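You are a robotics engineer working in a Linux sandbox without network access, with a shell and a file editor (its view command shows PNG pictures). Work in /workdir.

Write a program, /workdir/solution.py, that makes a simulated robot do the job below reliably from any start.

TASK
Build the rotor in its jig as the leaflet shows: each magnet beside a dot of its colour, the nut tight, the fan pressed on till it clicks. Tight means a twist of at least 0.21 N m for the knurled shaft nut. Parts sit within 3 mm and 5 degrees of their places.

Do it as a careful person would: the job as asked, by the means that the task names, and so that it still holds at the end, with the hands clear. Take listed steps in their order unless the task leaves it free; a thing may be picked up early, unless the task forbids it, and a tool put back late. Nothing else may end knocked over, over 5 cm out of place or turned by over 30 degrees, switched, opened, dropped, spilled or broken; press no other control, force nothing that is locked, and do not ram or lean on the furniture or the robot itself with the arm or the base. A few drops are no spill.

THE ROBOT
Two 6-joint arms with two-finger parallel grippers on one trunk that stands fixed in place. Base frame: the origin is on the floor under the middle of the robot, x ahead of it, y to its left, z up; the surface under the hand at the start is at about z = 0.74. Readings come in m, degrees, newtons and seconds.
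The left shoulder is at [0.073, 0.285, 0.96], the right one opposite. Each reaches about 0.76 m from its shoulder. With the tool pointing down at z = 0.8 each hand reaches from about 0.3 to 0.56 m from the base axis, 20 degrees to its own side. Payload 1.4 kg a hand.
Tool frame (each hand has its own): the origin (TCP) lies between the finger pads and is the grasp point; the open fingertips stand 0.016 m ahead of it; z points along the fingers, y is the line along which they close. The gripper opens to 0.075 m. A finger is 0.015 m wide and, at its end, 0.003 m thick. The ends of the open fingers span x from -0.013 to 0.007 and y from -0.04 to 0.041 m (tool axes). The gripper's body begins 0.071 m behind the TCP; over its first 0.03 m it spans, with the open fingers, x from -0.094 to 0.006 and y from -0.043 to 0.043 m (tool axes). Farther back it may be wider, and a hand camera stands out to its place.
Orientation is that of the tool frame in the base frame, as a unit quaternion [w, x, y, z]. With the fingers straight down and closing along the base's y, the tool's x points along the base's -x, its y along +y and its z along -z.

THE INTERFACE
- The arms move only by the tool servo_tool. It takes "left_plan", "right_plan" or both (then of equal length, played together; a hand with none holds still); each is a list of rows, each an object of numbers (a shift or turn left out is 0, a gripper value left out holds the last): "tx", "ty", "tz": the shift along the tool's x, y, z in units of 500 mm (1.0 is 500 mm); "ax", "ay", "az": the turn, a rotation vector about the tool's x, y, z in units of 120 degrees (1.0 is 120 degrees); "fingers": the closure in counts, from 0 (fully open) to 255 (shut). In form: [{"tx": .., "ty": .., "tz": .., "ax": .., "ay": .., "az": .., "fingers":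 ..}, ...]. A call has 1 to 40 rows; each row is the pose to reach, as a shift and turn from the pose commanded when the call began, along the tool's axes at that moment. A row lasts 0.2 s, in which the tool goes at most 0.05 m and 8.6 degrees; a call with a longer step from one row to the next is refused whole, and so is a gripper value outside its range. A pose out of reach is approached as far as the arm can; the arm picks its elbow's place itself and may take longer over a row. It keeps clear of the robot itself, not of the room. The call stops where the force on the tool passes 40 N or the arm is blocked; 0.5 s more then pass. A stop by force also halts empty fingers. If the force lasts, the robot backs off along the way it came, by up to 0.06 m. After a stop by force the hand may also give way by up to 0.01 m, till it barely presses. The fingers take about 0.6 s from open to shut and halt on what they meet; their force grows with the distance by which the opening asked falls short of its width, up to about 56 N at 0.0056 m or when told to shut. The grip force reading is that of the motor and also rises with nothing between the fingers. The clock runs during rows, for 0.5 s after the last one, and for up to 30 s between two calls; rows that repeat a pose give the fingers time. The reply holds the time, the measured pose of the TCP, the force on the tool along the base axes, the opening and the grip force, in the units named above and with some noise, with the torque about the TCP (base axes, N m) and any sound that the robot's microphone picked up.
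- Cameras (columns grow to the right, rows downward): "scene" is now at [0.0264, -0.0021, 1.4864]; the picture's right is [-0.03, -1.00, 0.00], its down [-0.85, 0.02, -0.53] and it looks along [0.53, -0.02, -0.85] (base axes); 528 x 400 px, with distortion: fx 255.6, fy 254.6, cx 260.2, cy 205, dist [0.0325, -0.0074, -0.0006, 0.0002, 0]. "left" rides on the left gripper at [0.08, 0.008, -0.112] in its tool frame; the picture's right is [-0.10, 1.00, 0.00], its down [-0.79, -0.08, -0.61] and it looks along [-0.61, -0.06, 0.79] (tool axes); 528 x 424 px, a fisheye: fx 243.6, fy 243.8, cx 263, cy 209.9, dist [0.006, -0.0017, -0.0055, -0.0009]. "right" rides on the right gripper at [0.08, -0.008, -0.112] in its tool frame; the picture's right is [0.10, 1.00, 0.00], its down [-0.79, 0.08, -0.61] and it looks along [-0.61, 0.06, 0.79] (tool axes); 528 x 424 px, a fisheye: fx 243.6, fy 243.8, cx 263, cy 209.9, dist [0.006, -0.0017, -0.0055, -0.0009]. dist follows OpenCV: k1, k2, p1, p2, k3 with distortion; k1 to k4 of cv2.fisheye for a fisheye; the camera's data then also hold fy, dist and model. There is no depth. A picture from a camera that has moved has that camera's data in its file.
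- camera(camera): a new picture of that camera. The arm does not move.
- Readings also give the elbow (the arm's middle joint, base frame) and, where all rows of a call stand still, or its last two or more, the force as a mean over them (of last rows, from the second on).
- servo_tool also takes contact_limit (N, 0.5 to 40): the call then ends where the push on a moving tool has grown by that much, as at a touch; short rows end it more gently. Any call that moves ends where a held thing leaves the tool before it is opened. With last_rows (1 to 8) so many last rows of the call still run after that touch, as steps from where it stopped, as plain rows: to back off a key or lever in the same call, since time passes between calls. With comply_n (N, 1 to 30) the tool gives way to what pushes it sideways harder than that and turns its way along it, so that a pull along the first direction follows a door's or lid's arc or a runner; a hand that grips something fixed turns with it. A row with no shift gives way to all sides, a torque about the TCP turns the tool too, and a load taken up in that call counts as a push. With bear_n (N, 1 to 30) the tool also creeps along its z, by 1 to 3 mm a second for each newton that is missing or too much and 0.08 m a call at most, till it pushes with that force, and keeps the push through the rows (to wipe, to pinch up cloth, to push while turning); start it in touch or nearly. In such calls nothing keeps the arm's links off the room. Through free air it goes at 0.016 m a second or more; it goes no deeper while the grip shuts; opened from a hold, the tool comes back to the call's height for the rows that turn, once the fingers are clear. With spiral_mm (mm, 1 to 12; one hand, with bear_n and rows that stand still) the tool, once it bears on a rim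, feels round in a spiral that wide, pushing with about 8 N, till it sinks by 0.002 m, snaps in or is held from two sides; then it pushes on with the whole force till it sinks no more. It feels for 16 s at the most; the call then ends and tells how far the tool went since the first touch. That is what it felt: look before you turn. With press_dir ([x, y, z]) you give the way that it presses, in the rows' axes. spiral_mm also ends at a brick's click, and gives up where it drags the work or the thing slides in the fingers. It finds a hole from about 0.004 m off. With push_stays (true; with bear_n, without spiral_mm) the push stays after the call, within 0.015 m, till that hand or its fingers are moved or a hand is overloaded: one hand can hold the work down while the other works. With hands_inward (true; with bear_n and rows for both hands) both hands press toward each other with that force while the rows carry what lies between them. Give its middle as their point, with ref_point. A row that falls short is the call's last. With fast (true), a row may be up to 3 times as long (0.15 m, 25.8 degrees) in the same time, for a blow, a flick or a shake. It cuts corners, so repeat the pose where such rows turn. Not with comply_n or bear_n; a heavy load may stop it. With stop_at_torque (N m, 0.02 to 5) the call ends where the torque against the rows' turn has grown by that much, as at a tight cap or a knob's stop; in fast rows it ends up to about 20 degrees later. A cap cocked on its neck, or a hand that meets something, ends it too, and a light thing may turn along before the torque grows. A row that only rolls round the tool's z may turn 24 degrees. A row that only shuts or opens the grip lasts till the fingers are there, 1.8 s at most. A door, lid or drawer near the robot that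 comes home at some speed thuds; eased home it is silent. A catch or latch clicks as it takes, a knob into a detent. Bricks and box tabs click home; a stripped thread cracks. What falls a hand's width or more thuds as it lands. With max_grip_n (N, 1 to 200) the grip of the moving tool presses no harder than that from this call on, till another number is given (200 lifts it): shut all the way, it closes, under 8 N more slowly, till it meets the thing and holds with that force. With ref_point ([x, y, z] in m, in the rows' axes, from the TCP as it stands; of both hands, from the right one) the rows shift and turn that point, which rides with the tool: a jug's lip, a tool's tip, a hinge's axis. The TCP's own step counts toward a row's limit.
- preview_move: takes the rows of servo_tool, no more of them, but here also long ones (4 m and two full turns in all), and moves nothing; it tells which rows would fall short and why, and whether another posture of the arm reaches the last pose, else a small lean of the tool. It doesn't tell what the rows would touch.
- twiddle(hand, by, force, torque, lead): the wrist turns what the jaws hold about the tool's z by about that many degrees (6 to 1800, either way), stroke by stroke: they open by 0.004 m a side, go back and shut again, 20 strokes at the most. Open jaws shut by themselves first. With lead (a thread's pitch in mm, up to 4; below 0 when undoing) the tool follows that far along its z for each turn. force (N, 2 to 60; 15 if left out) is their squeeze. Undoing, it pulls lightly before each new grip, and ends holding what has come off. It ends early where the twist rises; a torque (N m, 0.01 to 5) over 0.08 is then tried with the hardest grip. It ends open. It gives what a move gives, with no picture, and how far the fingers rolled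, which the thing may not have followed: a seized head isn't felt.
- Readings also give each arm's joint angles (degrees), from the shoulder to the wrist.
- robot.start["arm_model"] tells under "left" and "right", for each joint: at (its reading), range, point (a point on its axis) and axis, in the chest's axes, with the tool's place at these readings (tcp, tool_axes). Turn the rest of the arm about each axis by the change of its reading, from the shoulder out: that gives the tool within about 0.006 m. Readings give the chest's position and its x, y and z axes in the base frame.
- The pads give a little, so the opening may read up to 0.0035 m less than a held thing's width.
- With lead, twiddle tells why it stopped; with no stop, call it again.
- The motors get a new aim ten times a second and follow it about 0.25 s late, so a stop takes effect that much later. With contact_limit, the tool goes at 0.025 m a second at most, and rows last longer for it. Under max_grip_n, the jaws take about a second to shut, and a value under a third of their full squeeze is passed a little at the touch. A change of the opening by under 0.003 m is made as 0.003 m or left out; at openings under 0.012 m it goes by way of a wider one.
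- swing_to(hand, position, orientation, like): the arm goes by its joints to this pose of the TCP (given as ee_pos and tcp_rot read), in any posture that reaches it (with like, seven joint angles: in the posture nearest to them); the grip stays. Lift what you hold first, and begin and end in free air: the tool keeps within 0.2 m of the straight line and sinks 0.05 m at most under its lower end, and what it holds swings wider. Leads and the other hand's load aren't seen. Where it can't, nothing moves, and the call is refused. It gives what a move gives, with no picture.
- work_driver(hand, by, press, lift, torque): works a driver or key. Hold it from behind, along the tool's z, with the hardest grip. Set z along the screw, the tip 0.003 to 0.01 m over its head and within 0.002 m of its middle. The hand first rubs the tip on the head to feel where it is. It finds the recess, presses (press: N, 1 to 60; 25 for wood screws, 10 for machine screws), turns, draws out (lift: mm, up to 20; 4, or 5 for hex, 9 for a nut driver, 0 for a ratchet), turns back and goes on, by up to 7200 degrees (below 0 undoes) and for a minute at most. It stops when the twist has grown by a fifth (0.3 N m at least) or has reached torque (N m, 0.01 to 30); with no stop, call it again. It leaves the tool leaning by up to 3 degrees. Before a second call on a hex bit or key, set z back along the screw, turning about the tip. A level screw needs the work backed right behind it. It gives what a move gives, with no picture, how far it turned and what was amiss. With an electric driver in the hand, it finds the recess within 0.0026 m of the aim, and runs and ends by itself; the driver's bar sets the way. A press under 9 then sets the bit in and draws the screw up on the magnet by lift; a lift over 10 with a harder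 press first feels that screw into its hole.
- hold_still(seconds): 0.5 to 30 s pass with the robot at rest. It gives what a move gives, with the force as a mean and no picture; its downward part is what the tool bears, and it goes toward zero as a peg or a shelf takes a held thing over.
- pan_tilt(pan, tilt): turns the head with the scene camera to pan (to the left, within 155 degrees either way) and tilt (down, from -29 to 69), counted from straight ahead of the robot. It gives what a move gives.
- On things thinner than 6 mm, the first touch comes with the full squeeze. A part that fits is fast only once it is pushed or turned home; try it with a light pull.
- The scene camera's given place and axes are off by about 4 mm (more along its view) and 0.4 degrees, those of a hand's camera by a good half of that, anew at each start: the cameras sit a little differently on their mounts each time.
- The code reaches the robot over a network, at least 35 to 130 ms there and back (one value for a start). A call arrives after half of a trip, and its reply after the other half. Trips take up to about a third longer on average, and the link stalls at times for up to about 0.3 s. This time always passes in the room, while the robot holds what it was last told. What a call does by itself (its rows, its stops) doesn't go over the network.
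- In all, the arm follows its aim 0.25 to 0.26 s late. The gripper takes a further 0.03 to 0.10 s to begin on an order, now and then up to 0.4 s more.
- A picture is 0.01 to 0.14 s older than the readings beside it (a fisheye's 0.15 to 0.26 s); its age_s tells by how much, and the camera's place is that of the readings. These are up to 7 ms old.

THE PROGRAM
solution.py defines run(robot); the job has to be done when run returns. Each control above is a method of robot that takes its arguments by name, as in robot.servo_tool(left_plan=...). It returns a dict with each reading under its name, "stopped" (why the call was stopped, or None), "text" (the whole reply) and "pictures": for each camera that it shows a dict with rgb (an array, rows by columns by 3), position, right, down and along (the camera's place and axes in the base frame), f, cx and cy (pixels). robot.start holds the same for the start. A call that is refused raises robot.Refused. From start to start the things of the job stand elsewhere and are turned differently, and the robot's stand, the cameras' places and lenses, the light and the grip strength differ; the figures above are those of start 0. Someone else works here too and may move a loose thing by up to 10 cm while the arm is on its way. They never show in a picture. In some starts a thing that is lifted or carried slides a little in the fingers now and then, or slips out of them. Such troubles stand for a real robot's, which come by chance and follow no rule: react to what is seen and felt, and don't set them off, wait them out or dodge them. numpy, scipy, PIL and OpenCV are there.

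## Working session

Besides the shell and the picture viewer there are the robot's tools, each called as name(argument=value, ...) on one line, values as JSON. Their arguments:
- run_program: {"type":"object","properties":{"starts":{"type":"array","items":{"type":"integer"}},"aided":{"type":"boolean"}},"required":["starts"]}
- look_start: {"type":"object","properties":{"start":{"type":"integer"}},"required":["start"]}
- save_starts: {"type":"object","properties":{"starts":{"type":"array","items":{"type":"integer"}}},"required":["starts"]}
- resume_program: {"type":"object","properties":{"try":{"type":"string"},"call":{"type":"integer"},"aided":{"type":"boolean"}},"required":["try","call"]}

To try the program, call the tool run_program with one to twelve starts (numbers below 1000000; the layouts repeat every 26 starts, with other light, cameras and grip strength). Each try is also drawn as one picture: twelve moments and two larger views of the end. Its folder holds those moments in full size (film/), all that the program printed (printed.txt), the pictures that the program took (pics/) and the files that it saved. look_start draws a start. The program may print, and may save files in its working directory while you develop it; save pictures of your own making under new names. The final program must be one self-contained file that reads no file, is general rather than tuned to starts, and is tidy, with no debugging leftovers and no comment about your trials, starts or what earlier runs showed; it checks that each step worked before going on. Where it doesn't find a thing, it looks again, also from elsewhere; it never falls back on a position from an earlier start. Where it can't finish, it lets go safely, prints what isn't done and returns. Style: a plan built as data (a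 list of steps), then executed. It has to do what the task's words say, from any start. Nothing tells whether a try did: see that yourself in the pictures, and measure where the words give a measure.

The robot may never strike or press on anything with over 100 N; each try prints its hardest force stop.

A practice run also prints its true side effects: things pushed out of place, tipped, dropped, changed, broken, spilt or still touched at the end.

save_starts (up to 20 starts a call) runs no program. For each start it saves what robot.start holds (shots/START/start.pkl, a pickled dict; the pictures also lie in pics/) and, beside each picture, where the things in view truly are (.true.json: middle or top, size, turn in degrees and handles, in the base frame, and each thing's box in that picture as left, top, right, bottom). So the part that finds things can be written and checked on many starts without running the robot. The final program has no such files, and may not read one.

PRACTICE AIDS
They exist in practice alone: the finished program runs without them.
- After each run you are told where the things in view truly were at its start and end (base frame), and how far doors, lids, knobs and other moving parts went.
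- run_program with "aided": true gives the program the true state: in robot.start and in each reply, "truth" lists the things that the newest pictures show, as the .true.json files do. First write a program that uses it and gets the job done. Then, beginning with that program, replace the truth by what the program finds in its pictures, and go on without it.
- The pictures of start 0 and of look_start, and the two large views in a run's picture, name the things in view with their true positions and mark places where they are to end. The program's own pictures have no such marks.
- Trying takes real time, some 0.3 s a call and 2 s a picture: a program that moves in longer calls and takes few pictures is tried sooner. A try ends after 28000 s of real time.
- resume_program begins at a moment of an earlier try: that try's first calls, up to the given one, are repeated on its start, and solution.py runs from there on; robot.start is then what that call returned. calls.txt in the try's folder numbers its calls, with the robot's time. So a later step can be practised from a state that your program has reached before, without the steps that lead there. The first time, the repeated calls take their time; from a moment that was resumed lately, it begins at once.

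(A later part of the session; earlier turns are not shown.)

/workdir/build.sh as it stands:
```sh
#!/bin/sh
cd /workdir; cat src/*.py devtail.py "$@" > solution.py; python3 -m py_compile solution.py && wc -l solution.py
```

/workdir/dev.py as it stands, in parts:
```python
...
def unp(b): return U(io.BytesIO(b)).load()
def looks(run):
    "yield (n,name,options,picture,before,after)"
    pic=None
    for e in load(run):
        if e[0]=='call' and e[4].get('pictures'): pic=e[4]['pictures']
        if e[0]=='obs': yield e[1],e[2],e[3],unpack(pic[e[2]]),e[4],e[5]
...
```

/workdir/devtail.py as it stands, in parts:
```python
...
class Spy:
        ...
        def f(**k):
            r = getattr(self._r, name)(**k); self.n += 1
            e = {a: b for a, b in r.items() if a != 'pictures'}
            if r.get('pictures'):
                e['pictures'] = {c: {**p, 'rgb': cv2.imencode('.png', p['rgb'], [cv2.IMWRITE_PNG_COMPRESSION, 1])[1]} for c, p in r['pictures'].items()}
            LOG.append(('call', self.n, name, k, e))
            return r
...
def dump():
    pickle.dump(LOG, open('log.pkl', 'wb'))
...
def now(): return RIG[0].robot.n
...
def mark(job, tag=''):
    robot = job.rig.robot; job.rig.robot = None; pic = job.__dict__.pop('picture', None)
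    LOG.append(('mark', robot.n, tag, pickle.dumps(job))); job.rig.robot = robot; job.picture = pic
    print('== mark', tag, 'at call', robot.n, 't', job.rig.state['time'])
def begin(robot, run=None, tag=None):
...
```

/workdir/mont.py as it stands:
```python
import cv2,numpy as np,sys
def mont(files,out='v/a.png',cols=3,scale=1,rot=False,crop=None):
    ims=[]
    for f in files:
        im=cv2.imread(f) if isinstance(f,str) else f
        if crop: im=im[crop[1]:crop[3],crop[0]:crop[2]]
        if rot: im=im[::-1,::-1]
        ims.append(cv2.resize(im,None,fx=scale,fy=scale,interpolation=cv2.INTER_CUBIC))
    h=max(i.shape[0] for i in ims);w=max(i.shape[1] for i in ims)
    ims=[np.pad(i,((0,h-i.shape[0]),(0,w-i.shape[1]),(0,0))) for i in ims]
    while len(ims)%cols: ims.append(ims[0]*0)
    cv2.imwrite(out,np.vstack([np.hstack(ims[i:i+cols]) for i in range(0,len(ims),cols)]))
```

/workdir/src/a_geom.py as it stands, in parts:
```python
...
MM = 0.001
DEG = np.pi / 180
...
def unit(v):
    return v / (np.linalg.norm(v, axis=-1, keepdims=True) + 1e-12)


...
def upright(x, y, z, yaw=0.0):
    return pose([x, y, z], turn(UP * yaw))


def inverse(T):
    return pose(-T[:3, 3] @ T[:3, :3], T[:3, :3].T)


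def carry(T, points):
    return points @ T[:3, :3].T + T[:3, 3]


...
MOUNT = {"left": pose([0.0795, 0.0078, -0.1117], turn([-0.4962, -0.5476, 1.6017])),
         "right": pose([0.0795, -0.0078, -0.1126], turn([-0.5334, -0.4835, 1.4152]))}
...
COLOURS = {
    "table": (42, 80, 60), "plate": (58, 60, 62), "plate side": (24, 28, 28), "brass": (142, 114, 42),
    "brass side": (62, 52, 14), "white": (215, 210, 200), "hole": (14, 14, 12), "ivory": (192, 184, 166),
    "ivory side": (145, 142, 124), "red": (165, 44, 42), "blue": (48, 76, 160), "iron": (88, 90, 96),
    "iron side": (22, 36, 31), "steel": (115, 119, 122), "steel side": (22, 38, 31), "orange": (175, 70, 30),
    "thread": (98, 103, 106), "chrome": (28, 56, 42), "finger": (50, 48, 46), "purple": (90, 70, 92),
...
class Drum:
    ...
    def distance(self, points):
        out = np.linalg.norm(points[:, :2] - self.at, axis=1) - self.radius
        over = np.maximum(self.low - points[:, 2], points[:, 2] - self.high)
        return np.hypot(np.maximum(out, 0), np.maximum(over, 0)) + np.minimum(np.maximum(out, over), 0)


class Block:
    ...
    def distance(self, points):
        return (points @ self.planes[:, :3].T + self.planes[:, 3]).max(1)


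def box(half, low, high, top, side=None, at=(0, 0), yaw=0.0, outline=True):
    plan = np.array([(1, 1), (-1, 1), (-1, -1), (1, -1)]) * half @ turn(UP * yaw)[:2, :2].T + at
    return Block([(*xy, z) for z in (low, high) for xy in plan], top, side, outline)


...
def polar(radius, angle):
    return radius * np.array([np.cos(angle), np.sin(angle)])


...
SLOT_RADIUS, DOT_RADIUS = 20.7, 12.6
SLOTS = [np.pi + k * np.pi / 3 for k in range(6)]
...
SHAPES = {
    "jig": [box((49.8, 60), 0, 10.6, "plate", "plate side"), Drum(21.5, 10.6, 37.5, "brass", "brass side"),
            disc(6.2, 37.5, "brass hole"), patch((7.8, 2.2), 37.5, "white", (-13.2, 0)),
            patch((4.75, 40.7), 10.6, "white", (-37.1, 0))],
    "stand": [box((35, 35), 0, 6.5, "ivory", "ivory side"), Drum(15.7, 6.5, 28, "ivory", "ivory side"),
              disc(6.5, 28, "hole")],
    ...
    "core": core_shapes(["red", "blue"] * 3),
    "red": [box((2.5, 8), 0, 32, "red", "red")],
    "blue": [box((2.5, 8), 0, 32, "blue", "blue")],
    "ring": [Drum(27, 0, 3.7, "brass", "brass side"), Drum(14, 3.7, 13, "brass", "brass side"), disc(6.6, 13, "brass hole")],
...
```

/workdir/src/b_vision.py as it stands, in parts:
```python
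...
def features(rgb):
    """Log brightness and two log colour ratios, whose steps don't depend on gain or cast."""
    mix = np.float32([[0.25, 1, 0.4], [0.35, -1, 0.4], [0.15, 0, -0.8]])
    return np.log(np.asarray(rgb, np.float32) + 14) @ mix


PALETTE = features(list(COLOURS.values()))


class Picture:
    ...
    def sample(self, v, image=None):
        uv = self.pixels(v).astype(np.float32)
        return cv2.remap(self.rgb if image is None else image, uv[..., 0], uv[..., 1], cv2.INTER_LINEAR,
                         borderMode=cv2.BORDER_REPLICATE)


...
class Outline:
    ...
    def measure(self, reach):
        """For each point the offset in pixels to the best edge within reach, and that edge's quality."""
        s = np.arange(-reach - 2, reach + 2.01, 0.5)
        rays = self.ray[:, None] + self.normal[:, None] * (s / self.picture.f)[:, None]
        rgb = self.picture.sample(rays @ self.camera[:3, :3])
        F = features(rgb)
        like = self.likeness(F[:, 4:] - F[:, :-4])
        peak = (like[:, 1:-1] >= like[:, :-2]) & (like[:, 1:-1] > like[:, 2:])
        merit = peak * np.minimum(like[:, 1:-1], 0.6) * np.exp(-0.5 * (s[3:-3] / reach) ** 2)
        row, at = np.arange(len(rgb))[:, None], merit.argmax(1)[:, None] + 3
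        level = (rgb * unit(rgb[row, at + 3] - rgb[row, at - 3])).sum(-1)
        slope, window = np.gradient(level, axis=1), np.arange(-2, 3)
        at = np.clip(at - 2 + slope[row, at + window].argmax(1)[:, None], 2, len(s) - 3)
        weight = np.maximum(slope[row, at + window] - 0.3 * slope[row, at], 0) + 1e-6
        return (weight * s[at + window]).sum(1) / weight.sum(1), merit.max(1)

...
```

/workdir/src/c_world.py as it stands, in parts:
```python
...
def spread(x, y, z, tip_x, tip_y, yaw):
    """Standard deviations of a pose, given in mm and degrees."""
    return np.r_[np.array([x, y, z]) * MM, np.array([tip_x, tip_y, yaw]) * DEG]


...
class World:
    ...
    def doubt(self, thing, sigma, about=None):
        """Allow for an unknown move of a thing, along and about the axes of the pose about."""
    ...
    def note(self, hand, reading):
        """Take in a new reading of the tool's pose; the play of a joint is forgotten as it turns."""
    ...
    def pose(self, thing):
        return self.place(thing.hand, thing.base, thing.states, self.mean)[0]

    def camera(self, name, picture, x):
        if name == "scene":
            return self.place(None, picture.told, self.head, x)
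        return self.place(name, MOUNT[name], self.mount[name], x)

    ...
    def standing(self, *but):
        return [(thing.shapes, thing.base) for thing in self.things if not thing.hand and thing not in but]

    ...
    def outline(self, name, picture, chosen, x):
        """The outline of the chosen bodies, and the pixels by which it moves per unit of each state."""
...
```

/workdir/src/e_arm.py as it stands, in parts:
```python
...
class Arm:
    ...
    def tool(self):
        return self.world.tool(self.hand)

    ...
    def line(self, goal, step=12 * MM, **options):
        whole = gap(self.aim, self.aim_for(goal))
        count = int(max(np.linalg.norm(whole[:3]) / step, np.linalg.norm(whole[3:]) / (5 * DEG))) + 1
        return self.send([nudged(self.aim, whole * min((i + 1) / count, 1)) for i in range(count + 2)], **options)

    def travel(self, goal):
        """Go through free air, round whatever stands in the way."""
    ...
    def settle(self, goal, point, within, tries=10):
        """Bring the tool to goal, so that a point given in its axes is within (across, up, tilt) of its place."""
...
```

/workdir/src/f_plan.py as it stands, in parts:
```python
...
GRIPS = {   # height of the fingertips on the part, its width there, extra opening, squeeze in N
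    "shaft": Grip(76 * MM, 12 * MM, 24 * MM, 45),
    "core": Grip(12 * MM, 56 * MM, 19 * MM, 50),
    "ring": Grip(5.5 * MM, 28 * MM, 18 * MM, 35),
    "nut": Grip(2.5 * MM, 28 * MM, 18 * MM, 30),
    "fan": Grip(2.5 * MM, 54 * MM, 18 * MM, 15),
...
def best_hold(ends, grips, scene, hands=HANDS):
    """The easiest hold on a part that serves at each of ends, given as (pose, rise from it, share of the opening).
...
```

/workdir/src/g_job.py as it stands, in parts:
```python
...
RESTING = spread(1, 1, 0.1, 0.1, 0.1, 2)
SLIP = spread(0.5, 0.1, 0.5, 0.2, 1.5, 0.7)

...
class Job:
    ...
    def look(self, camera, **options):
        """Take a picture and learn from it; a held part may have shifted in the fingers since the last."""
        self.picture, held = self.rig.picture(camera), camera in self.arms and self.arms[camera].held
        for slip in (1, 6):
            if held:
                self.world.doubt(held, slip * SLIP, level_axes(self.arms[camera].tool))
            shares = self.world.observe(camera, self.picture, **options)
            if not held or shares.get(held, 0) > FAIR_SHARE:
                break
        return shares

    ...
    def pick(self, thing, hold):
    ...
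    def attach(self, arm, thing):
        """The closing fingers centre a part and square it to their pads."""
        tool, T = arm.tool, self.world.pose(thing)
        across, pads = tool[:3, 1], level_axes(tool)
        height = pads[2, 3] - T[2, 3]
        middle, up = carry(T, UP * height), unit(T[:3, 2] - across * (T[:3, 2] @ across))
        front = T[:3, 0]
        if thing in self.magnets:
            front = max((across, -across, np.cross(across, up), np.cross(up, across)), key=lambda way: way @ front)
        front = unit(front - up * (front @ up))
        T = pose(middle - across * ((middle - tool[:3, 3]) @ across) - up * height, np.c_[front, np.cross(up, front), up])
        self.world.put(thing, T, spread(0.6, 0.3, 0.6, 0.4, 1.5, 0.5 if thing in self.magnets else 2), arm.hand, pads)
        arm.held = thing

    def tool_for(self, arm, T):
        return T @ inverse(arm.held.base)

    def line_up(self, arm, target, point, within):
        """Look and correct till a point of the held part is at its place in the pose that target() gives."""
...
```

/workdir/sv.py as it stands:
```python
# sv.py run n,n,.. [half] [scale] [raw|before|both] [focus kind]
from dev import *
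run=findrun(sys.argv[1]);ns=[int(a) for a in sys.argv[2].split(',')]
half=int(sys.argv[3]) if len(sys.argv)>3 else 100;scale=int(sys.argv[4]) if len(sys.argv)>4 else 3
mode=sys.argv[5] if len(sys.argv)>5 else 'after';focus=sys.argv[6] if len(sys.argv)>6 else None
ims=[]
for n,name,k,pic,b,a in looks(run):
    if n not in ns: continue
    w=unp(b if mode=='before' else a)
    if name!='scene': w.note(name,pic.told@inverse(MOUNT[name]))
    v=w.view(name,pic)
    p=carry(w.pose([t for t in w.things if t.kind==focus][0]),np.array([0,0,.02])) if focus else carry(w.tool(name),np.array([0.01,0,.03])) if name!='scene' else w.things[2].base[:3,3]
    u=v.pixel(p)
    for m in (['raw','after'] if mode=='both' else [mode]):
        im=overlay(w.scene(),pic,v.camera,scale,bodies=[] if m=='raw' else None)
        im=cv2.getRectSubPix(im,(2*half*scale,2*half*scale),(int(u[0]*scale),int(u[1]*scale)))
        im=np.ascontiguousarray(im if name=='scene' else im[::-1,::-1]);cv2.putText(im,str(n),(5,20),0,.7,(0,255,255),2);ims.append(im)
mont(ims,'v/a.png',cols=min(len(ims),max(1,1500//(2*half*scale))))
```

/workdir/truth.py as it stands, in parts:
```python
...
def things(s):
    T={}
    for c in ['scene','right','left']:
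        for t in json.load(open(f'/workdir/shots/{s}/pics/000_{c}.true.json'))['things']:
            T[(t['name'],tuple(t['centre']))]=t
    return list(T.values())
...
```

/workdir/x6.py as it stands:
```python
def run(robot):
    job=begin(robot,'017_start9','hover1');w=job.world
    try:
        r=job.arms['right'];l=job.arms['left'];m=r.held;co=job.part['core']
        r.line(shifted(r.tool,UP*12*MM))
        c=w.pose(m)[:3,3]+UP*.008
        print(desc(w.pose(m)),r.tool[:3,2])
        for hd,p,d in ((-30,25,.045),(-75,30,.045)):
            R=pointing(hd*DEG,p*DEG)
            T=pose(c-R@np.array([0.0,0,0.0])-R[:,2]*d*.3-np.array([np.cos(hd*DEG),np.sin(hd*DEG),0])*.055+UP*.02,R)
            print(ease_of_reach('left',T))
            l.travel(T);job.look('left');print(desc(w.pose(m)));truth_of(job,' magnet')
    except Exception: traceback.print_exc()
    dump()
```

View /workdir/v/a.png

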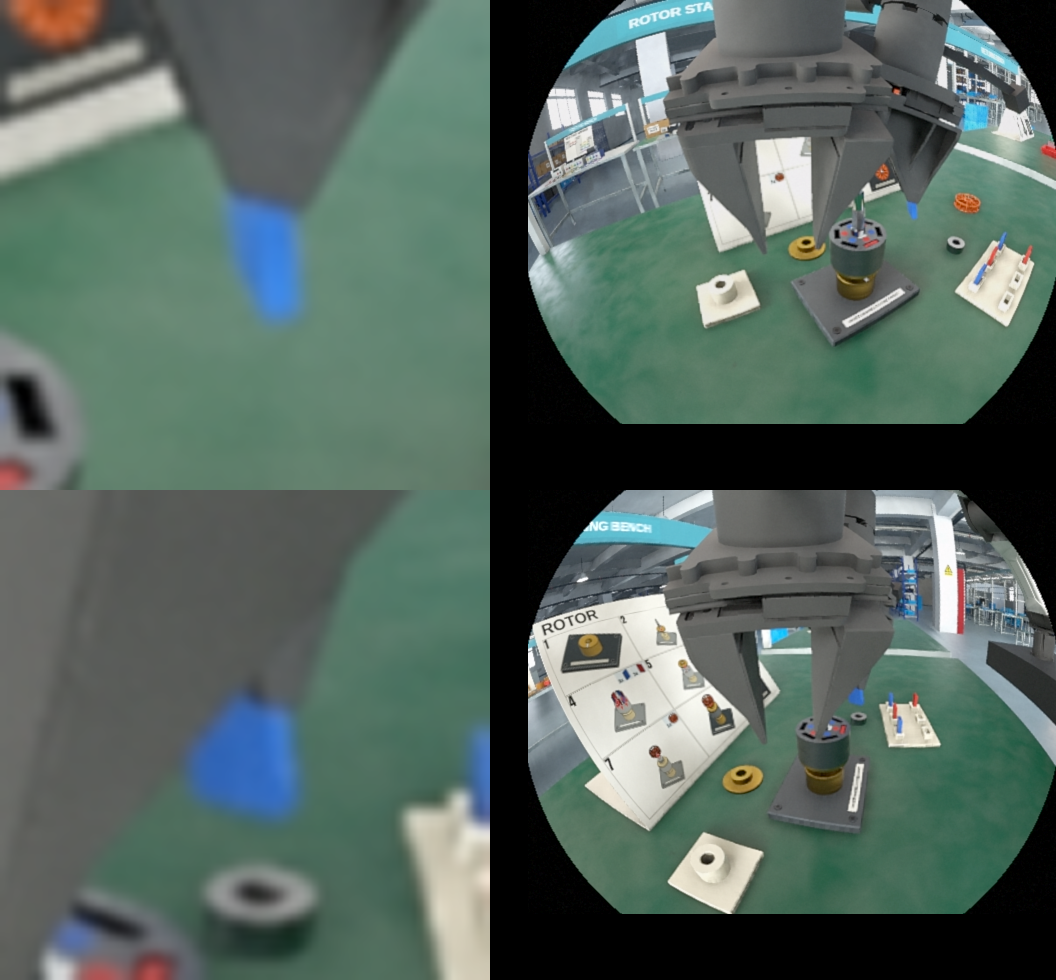

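```bash
cd /workdir && cat > t12.py <<'E'
from dev import *
base={}
for n,name,k,pic,b,a in looks('017_start9'):
    w=unp(b);held=[t for t in w.things if t.hand]
    if not held or n in (217,247): continue
    m=held[0];base.setdefault(m.kind,m.base);m.base=base[m.kind];w.note(name,pic.told@inverse(MOUNT[name]))
    O,J=w.outline(name,pic,[w.things.index(m)],w.mean);off,q=O.measure(3)
    P=carry(inverse(w.pose(m)),O.point)*1e3;N=O.normal@w.pose(m)[:3,:3];out=[]
    for nm,sel,ax in (('side+',(P[:,1]>7.9)&(P[:,2]>.5)&(P[:,2]<31.5),(0,1,0)),('side-',(P[:,1]<-7.9)&(P[:,2]>.5)&(P[:,2]<31.5),(0,-1,0)),('bottom',(P[:,2]<.1)&(abs(P[:,1])<7.9),(0,0,-1)),('top',(P[:,2]>31.9)&(abs(P[:,1])<7.9),(0,0,1))):
        sel=sel&(q>.15);o=(off*np.sign(N@ax)*O.distance/pic.f*1e3)[sel]
        out.append('%s n%d %.2f(%.2f)'%(nm,len(o),np.median(o),o.std()) if len(o) else nm+' -')
    print(n,m.kind,*out,'dist %.0f'%(O.distance.mean()*1e3),'elev %.0f'%(np.arcsin(-O.ray[:,2].mean())/DEG))
E
python3 t12.py; python3 sv.py 017 191,215 40 9 raw
```

```text
191 red side+ n10 -0.50(0.12) side- n18 -0.42(0.25) bottom n5 -1.60(0.04) top n5 0.23(0.35) dist 157 elev 33
195 red side+ n8 0.17(0.16) side- n15 -0.26(0.13) bottom n5 -1.29(0.11) top n7 -0.60(0.34) dist 157 elev 37
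206 red side+ n9 0.29(0.21) side- n16 -0.02(0.16) bottom n7 -0.51(0.24) top n7 -0.54(0.44) dist 158 elev 38
208 red side+ n9 0.30(0.13) side- n16 -0.04(0.16) bottom n7 -0.82(0.14) top n7 -0.54(0.45) dist 157 elev 37
215 red side+ n9 0.27(0.10) side- n17 -0.01(0.22) bottom n7 -0.30(0.14) top n7 -0.62(0.40) dist 157 elev 37
234 blue side+ n8 -0.41(0.16) side- n16 -0.25(0.20) bottom n7 -1.19(0.11) top n6 -0.11(0.50) dist 158 elev 33
237 blue side+ n9 -0.04(0.42) side- n15 0.04(0.12) bottom n7 1.35(0.23) top n2 -0.42(0.34) dist 158 elev 36
239 blue side+ n8 -0.03(0.27) side- n14 0.26(0.15) bottom n7 -0.76(0.11) top n5 -0.71(0.27) dist 159 elev 36
244 blue side+ n8 -0.07(0.18) side- n14 0.05(0.21) bottom n7 -0.65(0.09) top n6 -0.16(0.45) dist 159 elev 38
245 blue side+ n8 -0.20(0.21) side- n14 0.05(0.19) bottom n7 -0.69(0.05) top n4 -0.76(0.71) dist 159 elev 37
```

View /workdir/v/a.png

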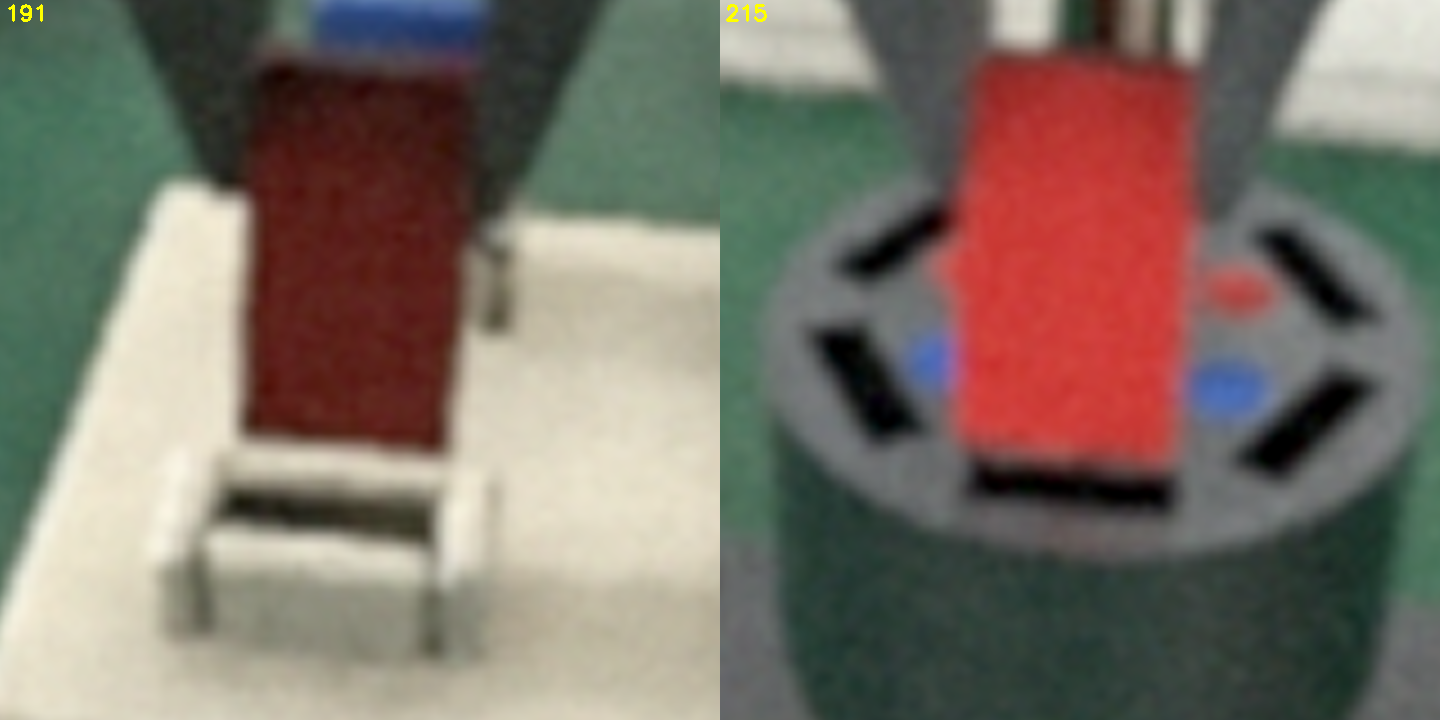

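```bash
cd /workdir && python3 - <<'E'
s=open('src/b_vision.py').read()
s=s.replace('''        level = (rgb * unit(rgb[row, at + 3] - rgb[row, at - 3])).sum(-1)
''','''        light = rgb ** GAMMA
        level = (light * unit(light[row, at + 3] - light[row, at - 3])).sum(-1)
''')
s=s.replace("PALETTE = features(list(COLOURS.values()))\n","PALETTE = features(list(COLOURS.values()))\nGAMMA = 2.2\n")
open('src/b_vision.py','w').write(s)
E
python3 t12.py; cat > t13.py <<'E'
from dev import *
import dev
# bias of edge offset against brightness contrast, for several gammas
L=[x for r in ('012_start9','014_start9','017_start9') for x in looks(r) if x[1]!='scene'][::2]
for g in (1,1.5,2.2,3):
    dev.GAMMA=g;X=[];Y=[];H=[]
    for n,name,k,pic,b,a in L:
        w=unp(a);O,J=w.outline(name,pic,[i for i,t in enumerate(w.things) if t.kind not in('leaflet',)],w.mean);off,q=O.measure(2)
        s=lambda d:np.log(pic.sample(((O.ray+O.normal*((off+d)/pic.f)[:,None])@O.camera[:3,:3])[None])[0].mean(1)+5)
        c=s(2)-s(-2);m=(q>.2)&(abs(off)<1.5)&(O.distance<.35);X+=list(c[m]);Y+=list(off[m])
    X=np.array(X);Y=np.array(Y);print(g,len(X),np.polyfit(X,Y,1),Y.std(),[np.median((Y*np.sign(X))[(abs(X)>a)&(abs(X)<b)]).round(2) for a,b in((0,.3),(.3,.6),(.6,1),(1,1.5),(1.5,3))])
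E
python3 t13.py
```

```text
191 red side+ n10 -0.29(0.18) side- n18 -0.23(0.24) bottom n5 -1.37(0.04) top n5 -0.00(0.16) dist 157 elev 33
195 red side+ n8 0.13(0.31) side- n15 -0.07(0.16) bottom n5 -1.39(0.12) top n7 -1.23(0.63) dist 157 elev 37
206 red side+ n9 0.25(0.27) side- n16 -0.30(0.19) bottom n7 -0.70(0.24) top n7 -1.16(0.74) dist 158 elev 38
208 red side+ n9 0.24(0.25) side- n16 -0.25(0.17) bottom n7 -1.05(0.16) top n7 -1.22(0.67) dist 157 elev 37
215 red side+ n9 0.24(0.32) side- n17 -0.09(0.16) bottom n7 -1.35(0.44) top n7 -1.29(0.70) dist 157 elev 37
234 blue side+ n8 -0.11(0.19) side- n16 -0.02(0.27) bottom n7 -0.98(0.11) top n6 -0.46(0.79) dist 158 elev 33
237 blue side+ n9 0.03(0.24) side- n15 0.16(0.21) bottom n7 0.38(0.38) top n2 -0.44(0.16) dist 158 elev 36
239 blue side+ n8 0.03(0.10) side- n14 0.01(0.24) bottom n7 -1.10(0.12) top n5 -0.59(0.25) dist 159 elev 36
244 blue side+ n8 -0.02(0.18) side- n14 -0.00(0.15) bottom n7 -0.93(0.02) top n6 -0.22(0.38) dist 159 elev 38
245 blue side+ n8 -0.02(0.11) side- n14 0.02(0.20) bottom n7 -0.95(0.07) top n4 -0.59(0.65) dist 159 elev 37
1 7415 [-0.17 -0.05] 0.5340600777093384 [np.float64(-0.02), np.float64(-0.04), np.float64(-0.09), np.float64(-0.11), np.float64(-0.44)]
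1.5 7418 [-0.03 -0.06] 0.5013937937303856 [np.float64(0.02), np.float64(0.05), np.float64(0.04), np.float64(0.05), np.float64(-0.13)]
2.2 7365 [ 0.11 -0.09] 0.5147154353371965 [np.float64(0.08), np.float64(0.19), np.float64(0.2), np.float64(0.24), np.float64(0.08)]
3 7295 [ 0.24 -0.11] 0.55986545564724 [np.float64(0.15), np.float64(0.32), np.float64(0.38), np.float64(0.4), np.float64(0.2)]
```

```bash
cd /workdir && sed -i 's/^GAMMA = 2.2/GAMMA = 1.9/' src/b_vision.py && python3 - <<'E'
s=open('src/a_geom.py').read()
s=s.replace('''    "red": [box((2.5, 8), 0, 32, "red", "red")],
    "blue": [box((2.5, 8), 0, 32, "blue", "blue")],''','''    "red": [box((2.3, 7.9), 0.3, 31.7, "red", "red")],
    "blue": [box((2.3, 7.9), 0.3, 31.7, "blue", "blue")],''')
open('src/a_geom.py','w').write(s)
s=open('src/g_job.py').read()
s=s.replace("spread(0.6, 0.3, 0.6, 0.4, 1.5, 0.5 if thing in self.magnets else 2)","spread(0.6, 0.3, 0.8, 0.4, 0.7, 0.5 if thing in self.magnets else 2)")
s=s.replace("SLIP = spread(0.5, 0.1, 0.5, 0.2, 1.5, 0.7)","SLIP = spread(0.1, 0.05, 0.1, 0.1, 0.25, 0.3)")
s=s.replace("for slip in (1, 6):","for slip in (1, 20):")
open('src/g_job.py','w').write(s)
E
cat > x5.py <<'E'
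def run(robot):
    job=begin(robot,'017_start9','mag0');w=job.world;k=1;rng=np.random.default_rng(0)
    try:
        for m in job.magnets: m.shapes=SHAPES[m.kind]
        co=job.part['core'];a=SLOTS[k];flip=np.pi
        slot=lambda z,x=0,y=0: w.pose(co)@upright(*polar(SLOT_RADIUS*MM,a),z,a+flip)@pose([x,y,0])
        m=job.magnets[1]
        hold=best_hold([(w.pose(m),.02,1),(slot(16*MM),.025,.5)],[(GRIPS['edges'],[0,np.pi])],w.standing(m));print(hold[:3],hold.tool[:3,2])
        job.pick(m,hold);arm=job.arms[hold.hand];job.look(arm.hand)
        arm.travel(job.tool_for(arm,slot(44*MM)))
        job.line_up(arm,lambda:slot(35*MM),np.zeros(3),(.6*MM,1.5*MM,.8*DEG));mark(job,'hover');print(w.joints[arm.hand]/DEG)
        def at(): T=inverse(slot(32*MM))@w.pose(m);return np.r_[T[:3,3]*1e3,T[:2,2]/DEG]
        for i in range(18):
            x=[0,-1,1][i%3]*MM
            arm.settle(job.tool_for(arm,slot(34.5*MM,x)),arm.held.base[:3,3],(.5*MM,1.2*MM,1.2*DEG));p0=at()
            arm.line(job.tool_for(arm,slot(28.5*MM,x)),2*MM);p1=at();F=job.rig.state[arm.hand+'_force']
            w.doubt(co,spread(.2,.2,0,.1,.1,.2));job.look(arm.hand);p2=at()
            arm.line(job.tool_for(arm,slot(23*MM,x)),2*MM);p3=at()
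            print('PECK',now(),x*1e3,p0[:3],p1[:3],p2,p3[:3],[(t['tilt']) for t in job.rig.state['truth'] if 'blue' in t['name'] and t['centre'][2]>.8])
            arm.line(job.tool_for(arm,slot(36*MM)),4*MM);job.look(arm.hand)
    except Exception: traceback.print_exc()
    dump()
E
./build.sh x5.py
```

```text
1254 solution.py
```

resume_program(try="017_start9", call=221, aided=true)

```text
start 9: the program ran to its end; ended at 499 s after 208 calls; force stops 0; side effects: mr magnet1 is still touched; picture: runs/022_start9/film.png
truly, at the start (base frame, m): collared shaft middle [0.519, 0.345, 0.797], turned -77.0 degrees; slotted core middle [0.424, 0.107, 0.756], turned -126.0 degrees; brass end ring middle [0.643, 0.009, 0.747], turned -53.0 degrees; red magnet middle [0.394, -0.132, 0.761], turned -84.0 degrees; blue magnet middle [0.399, -0.179, 0.761], turned -84.0 degrees; red magnet middle [0.404, -0.225, 0.761], turned -84.0 degrees; blue magnet middle [0.442, -0.127, 0.761], turned -84.0 degrees; red magnet middle [0.447, -0.174, 0.761], turned -84.0 degrees; blue magnet middle [0.452, -0.22, 0.761], turned -84.0 degrees; knurled shaft nut middle [0.51, -0.173, 0.746], turned -123.0 degrees; cooling fan middle [0.57, -0.314, 0.747], turned 54.0 degrees; shaft holder middle [0.605, 0.14, 0.754], turned -90.0 degrees; magnet holder middle [0.423, -0.176, 0.747], turned -84.0 degrees
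truly, at the end (base frame, m): collared shaft middle [0.535, 0.0, 0.814], turned -89.0 degrees; slotted core middle [0.535, 0.0, 0.811], turned -89.0 degrees; brass end ring middle [0.643, 0.009, 0.747], turned -53.0 degrees; red magnet middle [0.515, 0.0, 0.811], turned -89.0 degrees; blue magnet middle [0.524, -0.017, 0.846], turned -29.0 degrees; knurled shaft nut middle [0.51, -0.173, 0.746], turned -123.0 degrees; shaft holder middle [0.605, 0.14, 0.754], turned -90.0 degrees; magnet holder middle [0.423, -0.176, 0.747], turned -84.0 degrees; leaflet middle [0.802, -0.08, 0.873], turned -91.0 degrees
e [-0.03 -0.05 -0.02  0.02 -0.01 -0.01]
PECK 370 0.0 [ 0.48 -0.56  1.95] [-0.65 -0.57 -2.62] [-0.1   0.08 -2.34  0.24 -0.07] [-0.62 -0.22 -6.36] [6]
 #372 look right 0.1s [-0.03 -0.68 -0.82 -0.1   0.07 -0.06] ji70 co68 sh33 ri92 bl85 held blue [-0.09 -0.15  0.   -0.24  0.1   0.03]
 #382 settle 10 calls False [0.69 0.61 0.99] [ 0.7  -0.68  0.2 ]
 #384 look right 0.2s [-0.36  0.51  0.56  0.06  0.01  0.06] ji68 co72 sh36 ri87 bl77 held blue [-0.07 -0.09 -0.03 -0.07  0.01 -0.04]
PECK 385 -1.0 [-1.87  0.29  1.51] [-2.57  0.21  0.15] [-1.81  1.28  0.31  0.01 -0.06] [-1.12 -0.4  -8.02] [6]
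 #387 look right 0.2s [ 0.27 -0.49 -0.38 -0.04  0.01 -0.07] ji70 co71 sh31 ri86 bl89 held blue [-0.05 -0.13  0.02 -0.17  0.08  0.03]
 #390 settle 3 calls True [ 0.16  0.31 -0.45] [0.07 0.05 0.01]
 #392 look right 0.1s [ 0.72 -0.32  0.93  0.02 -0.14 -0.06] ji68 co69 sh31 ri88 bl82 held blue [ 0.09  0.08  0.14  0.12 -0.14  0.01]
PECK 393 1.0 [ 0.65 -0.01  2.95] [ 0.54  0.03 -1.65] [ 1.01 -0.61 -0.77 -0.24  0.19] [ 1.07 -0.59 -2.63] [7]
 #395 look right 0.1s [-0.15 -0.39 -0.34 -0.04  0.07 -0.03] ji69 st100 co71 sh28 ri88 bl85 held blue [ 0.02  0.1   0.09  0.13 -0.04  0.05]
 #402 settle 7 calls True [0.34 0.03 0.76] [ 0.14 -0.44 -0.01]
 #404 look right 0.2s [-0.08 -0.3  -0.21 -0.03  0.05 -0.04] ji69 co68 sh25 ri90 bl76 held blue [ 0.   -0.07  0.03  0.   -0.   -0.02]
PECK 405 0.0 [-0.19  0.28  1.74] [ 0.39  0.   -4.02] [ 0.24  0.07 -4.87  0.07 -0.05] [ 0.13  0.09 -6.45] [7]
 #407 look right 0.2s [ 0.09 -0.25 -0.13 -0.03  0.   -0.03] ji67 co69 sh36 ri88 re0 bl77 held blue [-0.12 -0.13 -0.07 -0.12  0.11 -0.04]
 #412 settle 5 calls True [-0.02 -0.15  0.12] [ 0.43 -0.51 -0.  ]
 #414 look right 0.2s [-0.41  0.68  0.23  0.05  0.01  0.09] ji71 co71 sh28 ri85 re0 bl78 held blue [ 0.04  0.03  0.15 -0.   -0.02  0.01]
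PECK 415 -1.0 [-0.86  0.05  2.38] [-0.75 -0.94 -0.73] [ 0.14  0.27 -0.6  -0.08  0.06] [-0.22 -0.37 -6.56] [8]
 #417 look right 0.2s [ 0.05 -0.42 -0.4  -0.04  0.04 -0.05] ji67 co71 sh33 ri89 bl83 held blue [-0.09 -0.19  0.03 -0.25  0.11 -0.05]
 #424 settle 7 calls True [ 0.09 -0.39 -0.26] [0.02 0.21 0.06]
 #426 look right 0.1s [ 0.47 -0.01  0.97  0.05 -0.12 -0.02] ji69 co71 sh26 ri89 bl89 held blue [-0.03 -0.08  0.07 -0.07  0.02  0.  ]
PECK 427 1.0 [1.29 0.28 2.76] [ 0.53  0.27 -3.32] [ 0.97  0.15 -2.19  0.    0.14] [ 0.01 -0.5  -6.13] [8]
 #429 look right 0.2s [-0.33 -0.02 -0.28 -0.04  0.06  0.02] ji70 st100 co69 sh36 ri90 re0 bl79 held blue [ 0.02  0.04  0.05  0.03 -0.05  0.02]
```

```bash
cd /workdir && head -20 runs/022_start9/printed.txt | cut -c1-200; grep PECK runs/022_start9/printed.txt; grep settle runs/022_start9/printed.txt | awk '{printf "%s ", $3}'
```

```text
(np.float64(6.707681972601128), 'right', Grip(tips=0.02, width=0.016, room=0.012, force=35)) [ 0.5   0.   -0.87]
 #222 send r {'max_grip_n': np.int64(200)} t 260.7 F [-1.3, -1.7, -1.1] M [0.0, -0.04, 0.02] w 27.8 g 0.0 None []
 #224 look right 0.2s [-0.49  1.32 -0.15  0.14  0.    0.12] ho97 ji76 fa88 co29 sh50 ri58 nu84 bl84 re64 bl46 re84 bl57
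 #226 look right 0.2s [ 0.18  0.44  1.41  0.05 -0.25  0.01] ho91 ji72 st82 fa85 co40 sh90 ri61 nu100 bl82 re68 bl6 re76 bl36
 #228 settle 2 calls True [-0.07 -0.03 -0.49] [-0.03  0.24 -0.16]
 #229 look right 0.1s [ 0.04 -0.07  0.22  0.01 -0.05 -0.04] ho95 ji72 st74 fa92 co27 ri42 nu100 bl78 re61 bl23 re73 bl60
 #230 send r {'max_grip_n': np.int64(35)} t 271.1 F [0.4, 0.6, 0.2] M [0.0, 0.0, -0.01] w 14.8 g 33.6 None []
 #232 look right 0.1s [-0.25  0.08 -0.24  0.04  0.02 -0.01] ho92 ji77 st76 fa92 co46 sh42 ri55 nu85 bl88 re68 bl34 bl60 held blue [ 0.49 -0.08  1.51  0.04  0.04  0.04]
 #235 look right 0.1s [ 1.24 -1.11  1.25  0.05 -0.12 -0.28] ji67 st91 co82 sh20 ri89 bl81 held blue [-0.11 -0.06  0.01 -0.01  0.06 -0.06]
 #237 settle 2 calls True [-0.28 -0.24 -0.02] [-0.02 -0.07 -0.06]
 #238 look right 0.1s [ 0.17 -0.3   0.19  0.02  0.02 -0.06] ji67 co76 sh22 ri86 bl81 held blue [-0.15 -0.12 -0.02 -0.1   0.1  -0.08]
 #238 settle 0 calls True [ 0.27 -0.04  0.18] [ 0.13 -0.29 -0.01]
== mark hover at call 238 t 279.4
[ 28.3   46.58  66.75  37.74  72.16 -26.09]
 #238 settle 0 calls True [ 0.27 -0.04 -0.32] [ 0.13 -0.29 -0.01]
 #240 look right 0.1s [-0.22  0.03  0.07  0.01  0.04  0.02] ji65 co74 sh18 ri87 re0 bl78 held blue [ 0.02  0.02 -0.13  0.17 -0.15 -0.1 ]
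PECK 241 0.0 [-0.11  0.25  2.82] [ 0.05 -0.89 -1.33] [ 0.36 -0.31 -1.58 -0.26 -0.11] [-0.01 -0.37 -8.84] [1]
 #243 look right 0.2s [-0.14 -0.31 -0.46 -0.04  0.07 -0.03] ji71 co74 sh34 ri89 bl84 held blue [-0.09 -0.03 -0.06  0.01  0.03 -0.03]
 #248 settle 5 calls True [-0.21 -0.41  0.68] [ 0.24 -0.65  0.04]
 #250 look right 0.2s [-0.4  -0.11 -0.52 -0.03  0.11  0.  ] ji72 co73 sh19 ri88 bl77 held blue [ 0.02  0.01 -0.13  0.19 -0.08 -0.06]
PECK 241 0.0 [-0.11  0.25  2.82] [ 0.05 -0.89 -1.33] [ 0.36 -0.31 -1.58 -0.26 -0.11] [-0.01 -0.37 -8.84] [1]
PECK 251 -1.0 [-0.54  0.03  1.82] [-0.15 -0.7  -3.37] [-0.29  0.17 -4.42 -0.18 -0.11] [-0.62 -0.43 -7.51] [1]
PECK 257 1.0 [ 1.07 -0.18  1.53] [ 1.99  0.03 -0.97] [ 2.97  0.09  0.24 -0.72  0.13] [ 5.73 -1.26 -1.88] [4]
PECK 272 0.0 [ 1.33 -1.07  4.39] [ 1.51 -0.86 -0.36] [ 1.83 -0.69  0.08 -0.37  0.07] [ 1.3  -0.48 -8.11] [6]
PECK 284 -1.0 [-1.   -0.03  2.14] [-0.86  0.62 -0.72] [-0.15  0.64 -0.44 -0.16  0.05] [ 0.24 -0.61 -7.79] [6]
PECK 292 1.0 [1.44 0.18 1.69] [ 0.52 -0.81 -2.79] [ 1.47 -0.08 -2.21 -0.2  -0.02] [ 1.08  0.34 -7.36] [6]
PECK 306 0.0 [-0.4   0.01  2.14] [ 0.39 -0.39 -2.52] [ 0.82  0.25 -2.49 -0.1   0.06] [ 0.16 -0.45 -8.36] [6]
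PECK 320 -1.0 [-1.18 -0.04  1.77] [-1.11  0.38 -0.95] [ 0.16  0.6  -0.57 -0.18 -0.04] [ 0.7   0.24 -7.88] [6]
PECK 326 1.0 [ 1.16 -0.01  3.27] [ 1.04  0.82 -3.12] [ 1.39  0.25 -2.13  0.07 -0.05] [ 1.03  0.53 -6.52] [6]
PECK 341 0.0 [ 1.6  -0.78  3.47] [-0.28 -0.72 -4.5 ] [-0.11  0.35 -4.93  0.24 -0.12] [-0.59 -1.19 -7.55] [6]
PECK 347 -1.0 [-1.2   0.13  2.53] [-0.41 -0.45 -3.56] [ 0.73  0.28 -2.48 -0.22  0.13] [-0.86 -0.28 -6.52] [6]
PECK 355 1.0 [ 0.74 -0.08  2.36] [-0.37 -0.61 -3.46] [ 0.13 -0.28 -3.23  0.18  0.01] [ 0.06  0.29 -7.21] [6]
PECK 370 0.0 [ 0.48 -0.56  1.95] [-0.65 -0.57 -2.62] [-0.1   0.08 -2.34  0.24 -0.07] [-0.62 -0.22 -6.36] [6]
PECK 385 -1.0 [-1.87  0.29  1.51] [-2.57  0.21  0.15] [-1.81  1.28  0.31  0.01 -0.06] [-1.12 -0.4  -8.02] [6]
PECK 393 1.0 [ 0.65 -0.01  2.95] [ 0.54  0.03 -1.65] [ 1.01 -0.61 -0.77 -0.24  0.19] [ 1.07 -0.59 -2.63] [7]
PECK 405 0.0 [-0.19  0.28  1.74] [ 0.39  0.   -4.02] [ 0.24  0.07 -4.87  0.07 -0.05] [ 0.13  0.09 -6.45] [7]
PECK 415 -1.0 [-0.86  0.05  2.38] [-0.75 -0.94 -0.73] [ 0.14  0.27 -0.6  -0.08  0.06] [-0.22 -0.37 -6.56] [8]
PECK 427 1.0 [1.29 0.28 2.76] [ 0.53  0.27 -3.32] [ 0.97  0.15 -2.19  0.    0.14] [ 0.01 -0.5  -6.13] [8]
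2 2 0 0 5 1 10 7 3 9 9 1 10 1 3 10 10 3 7 5 7 
```

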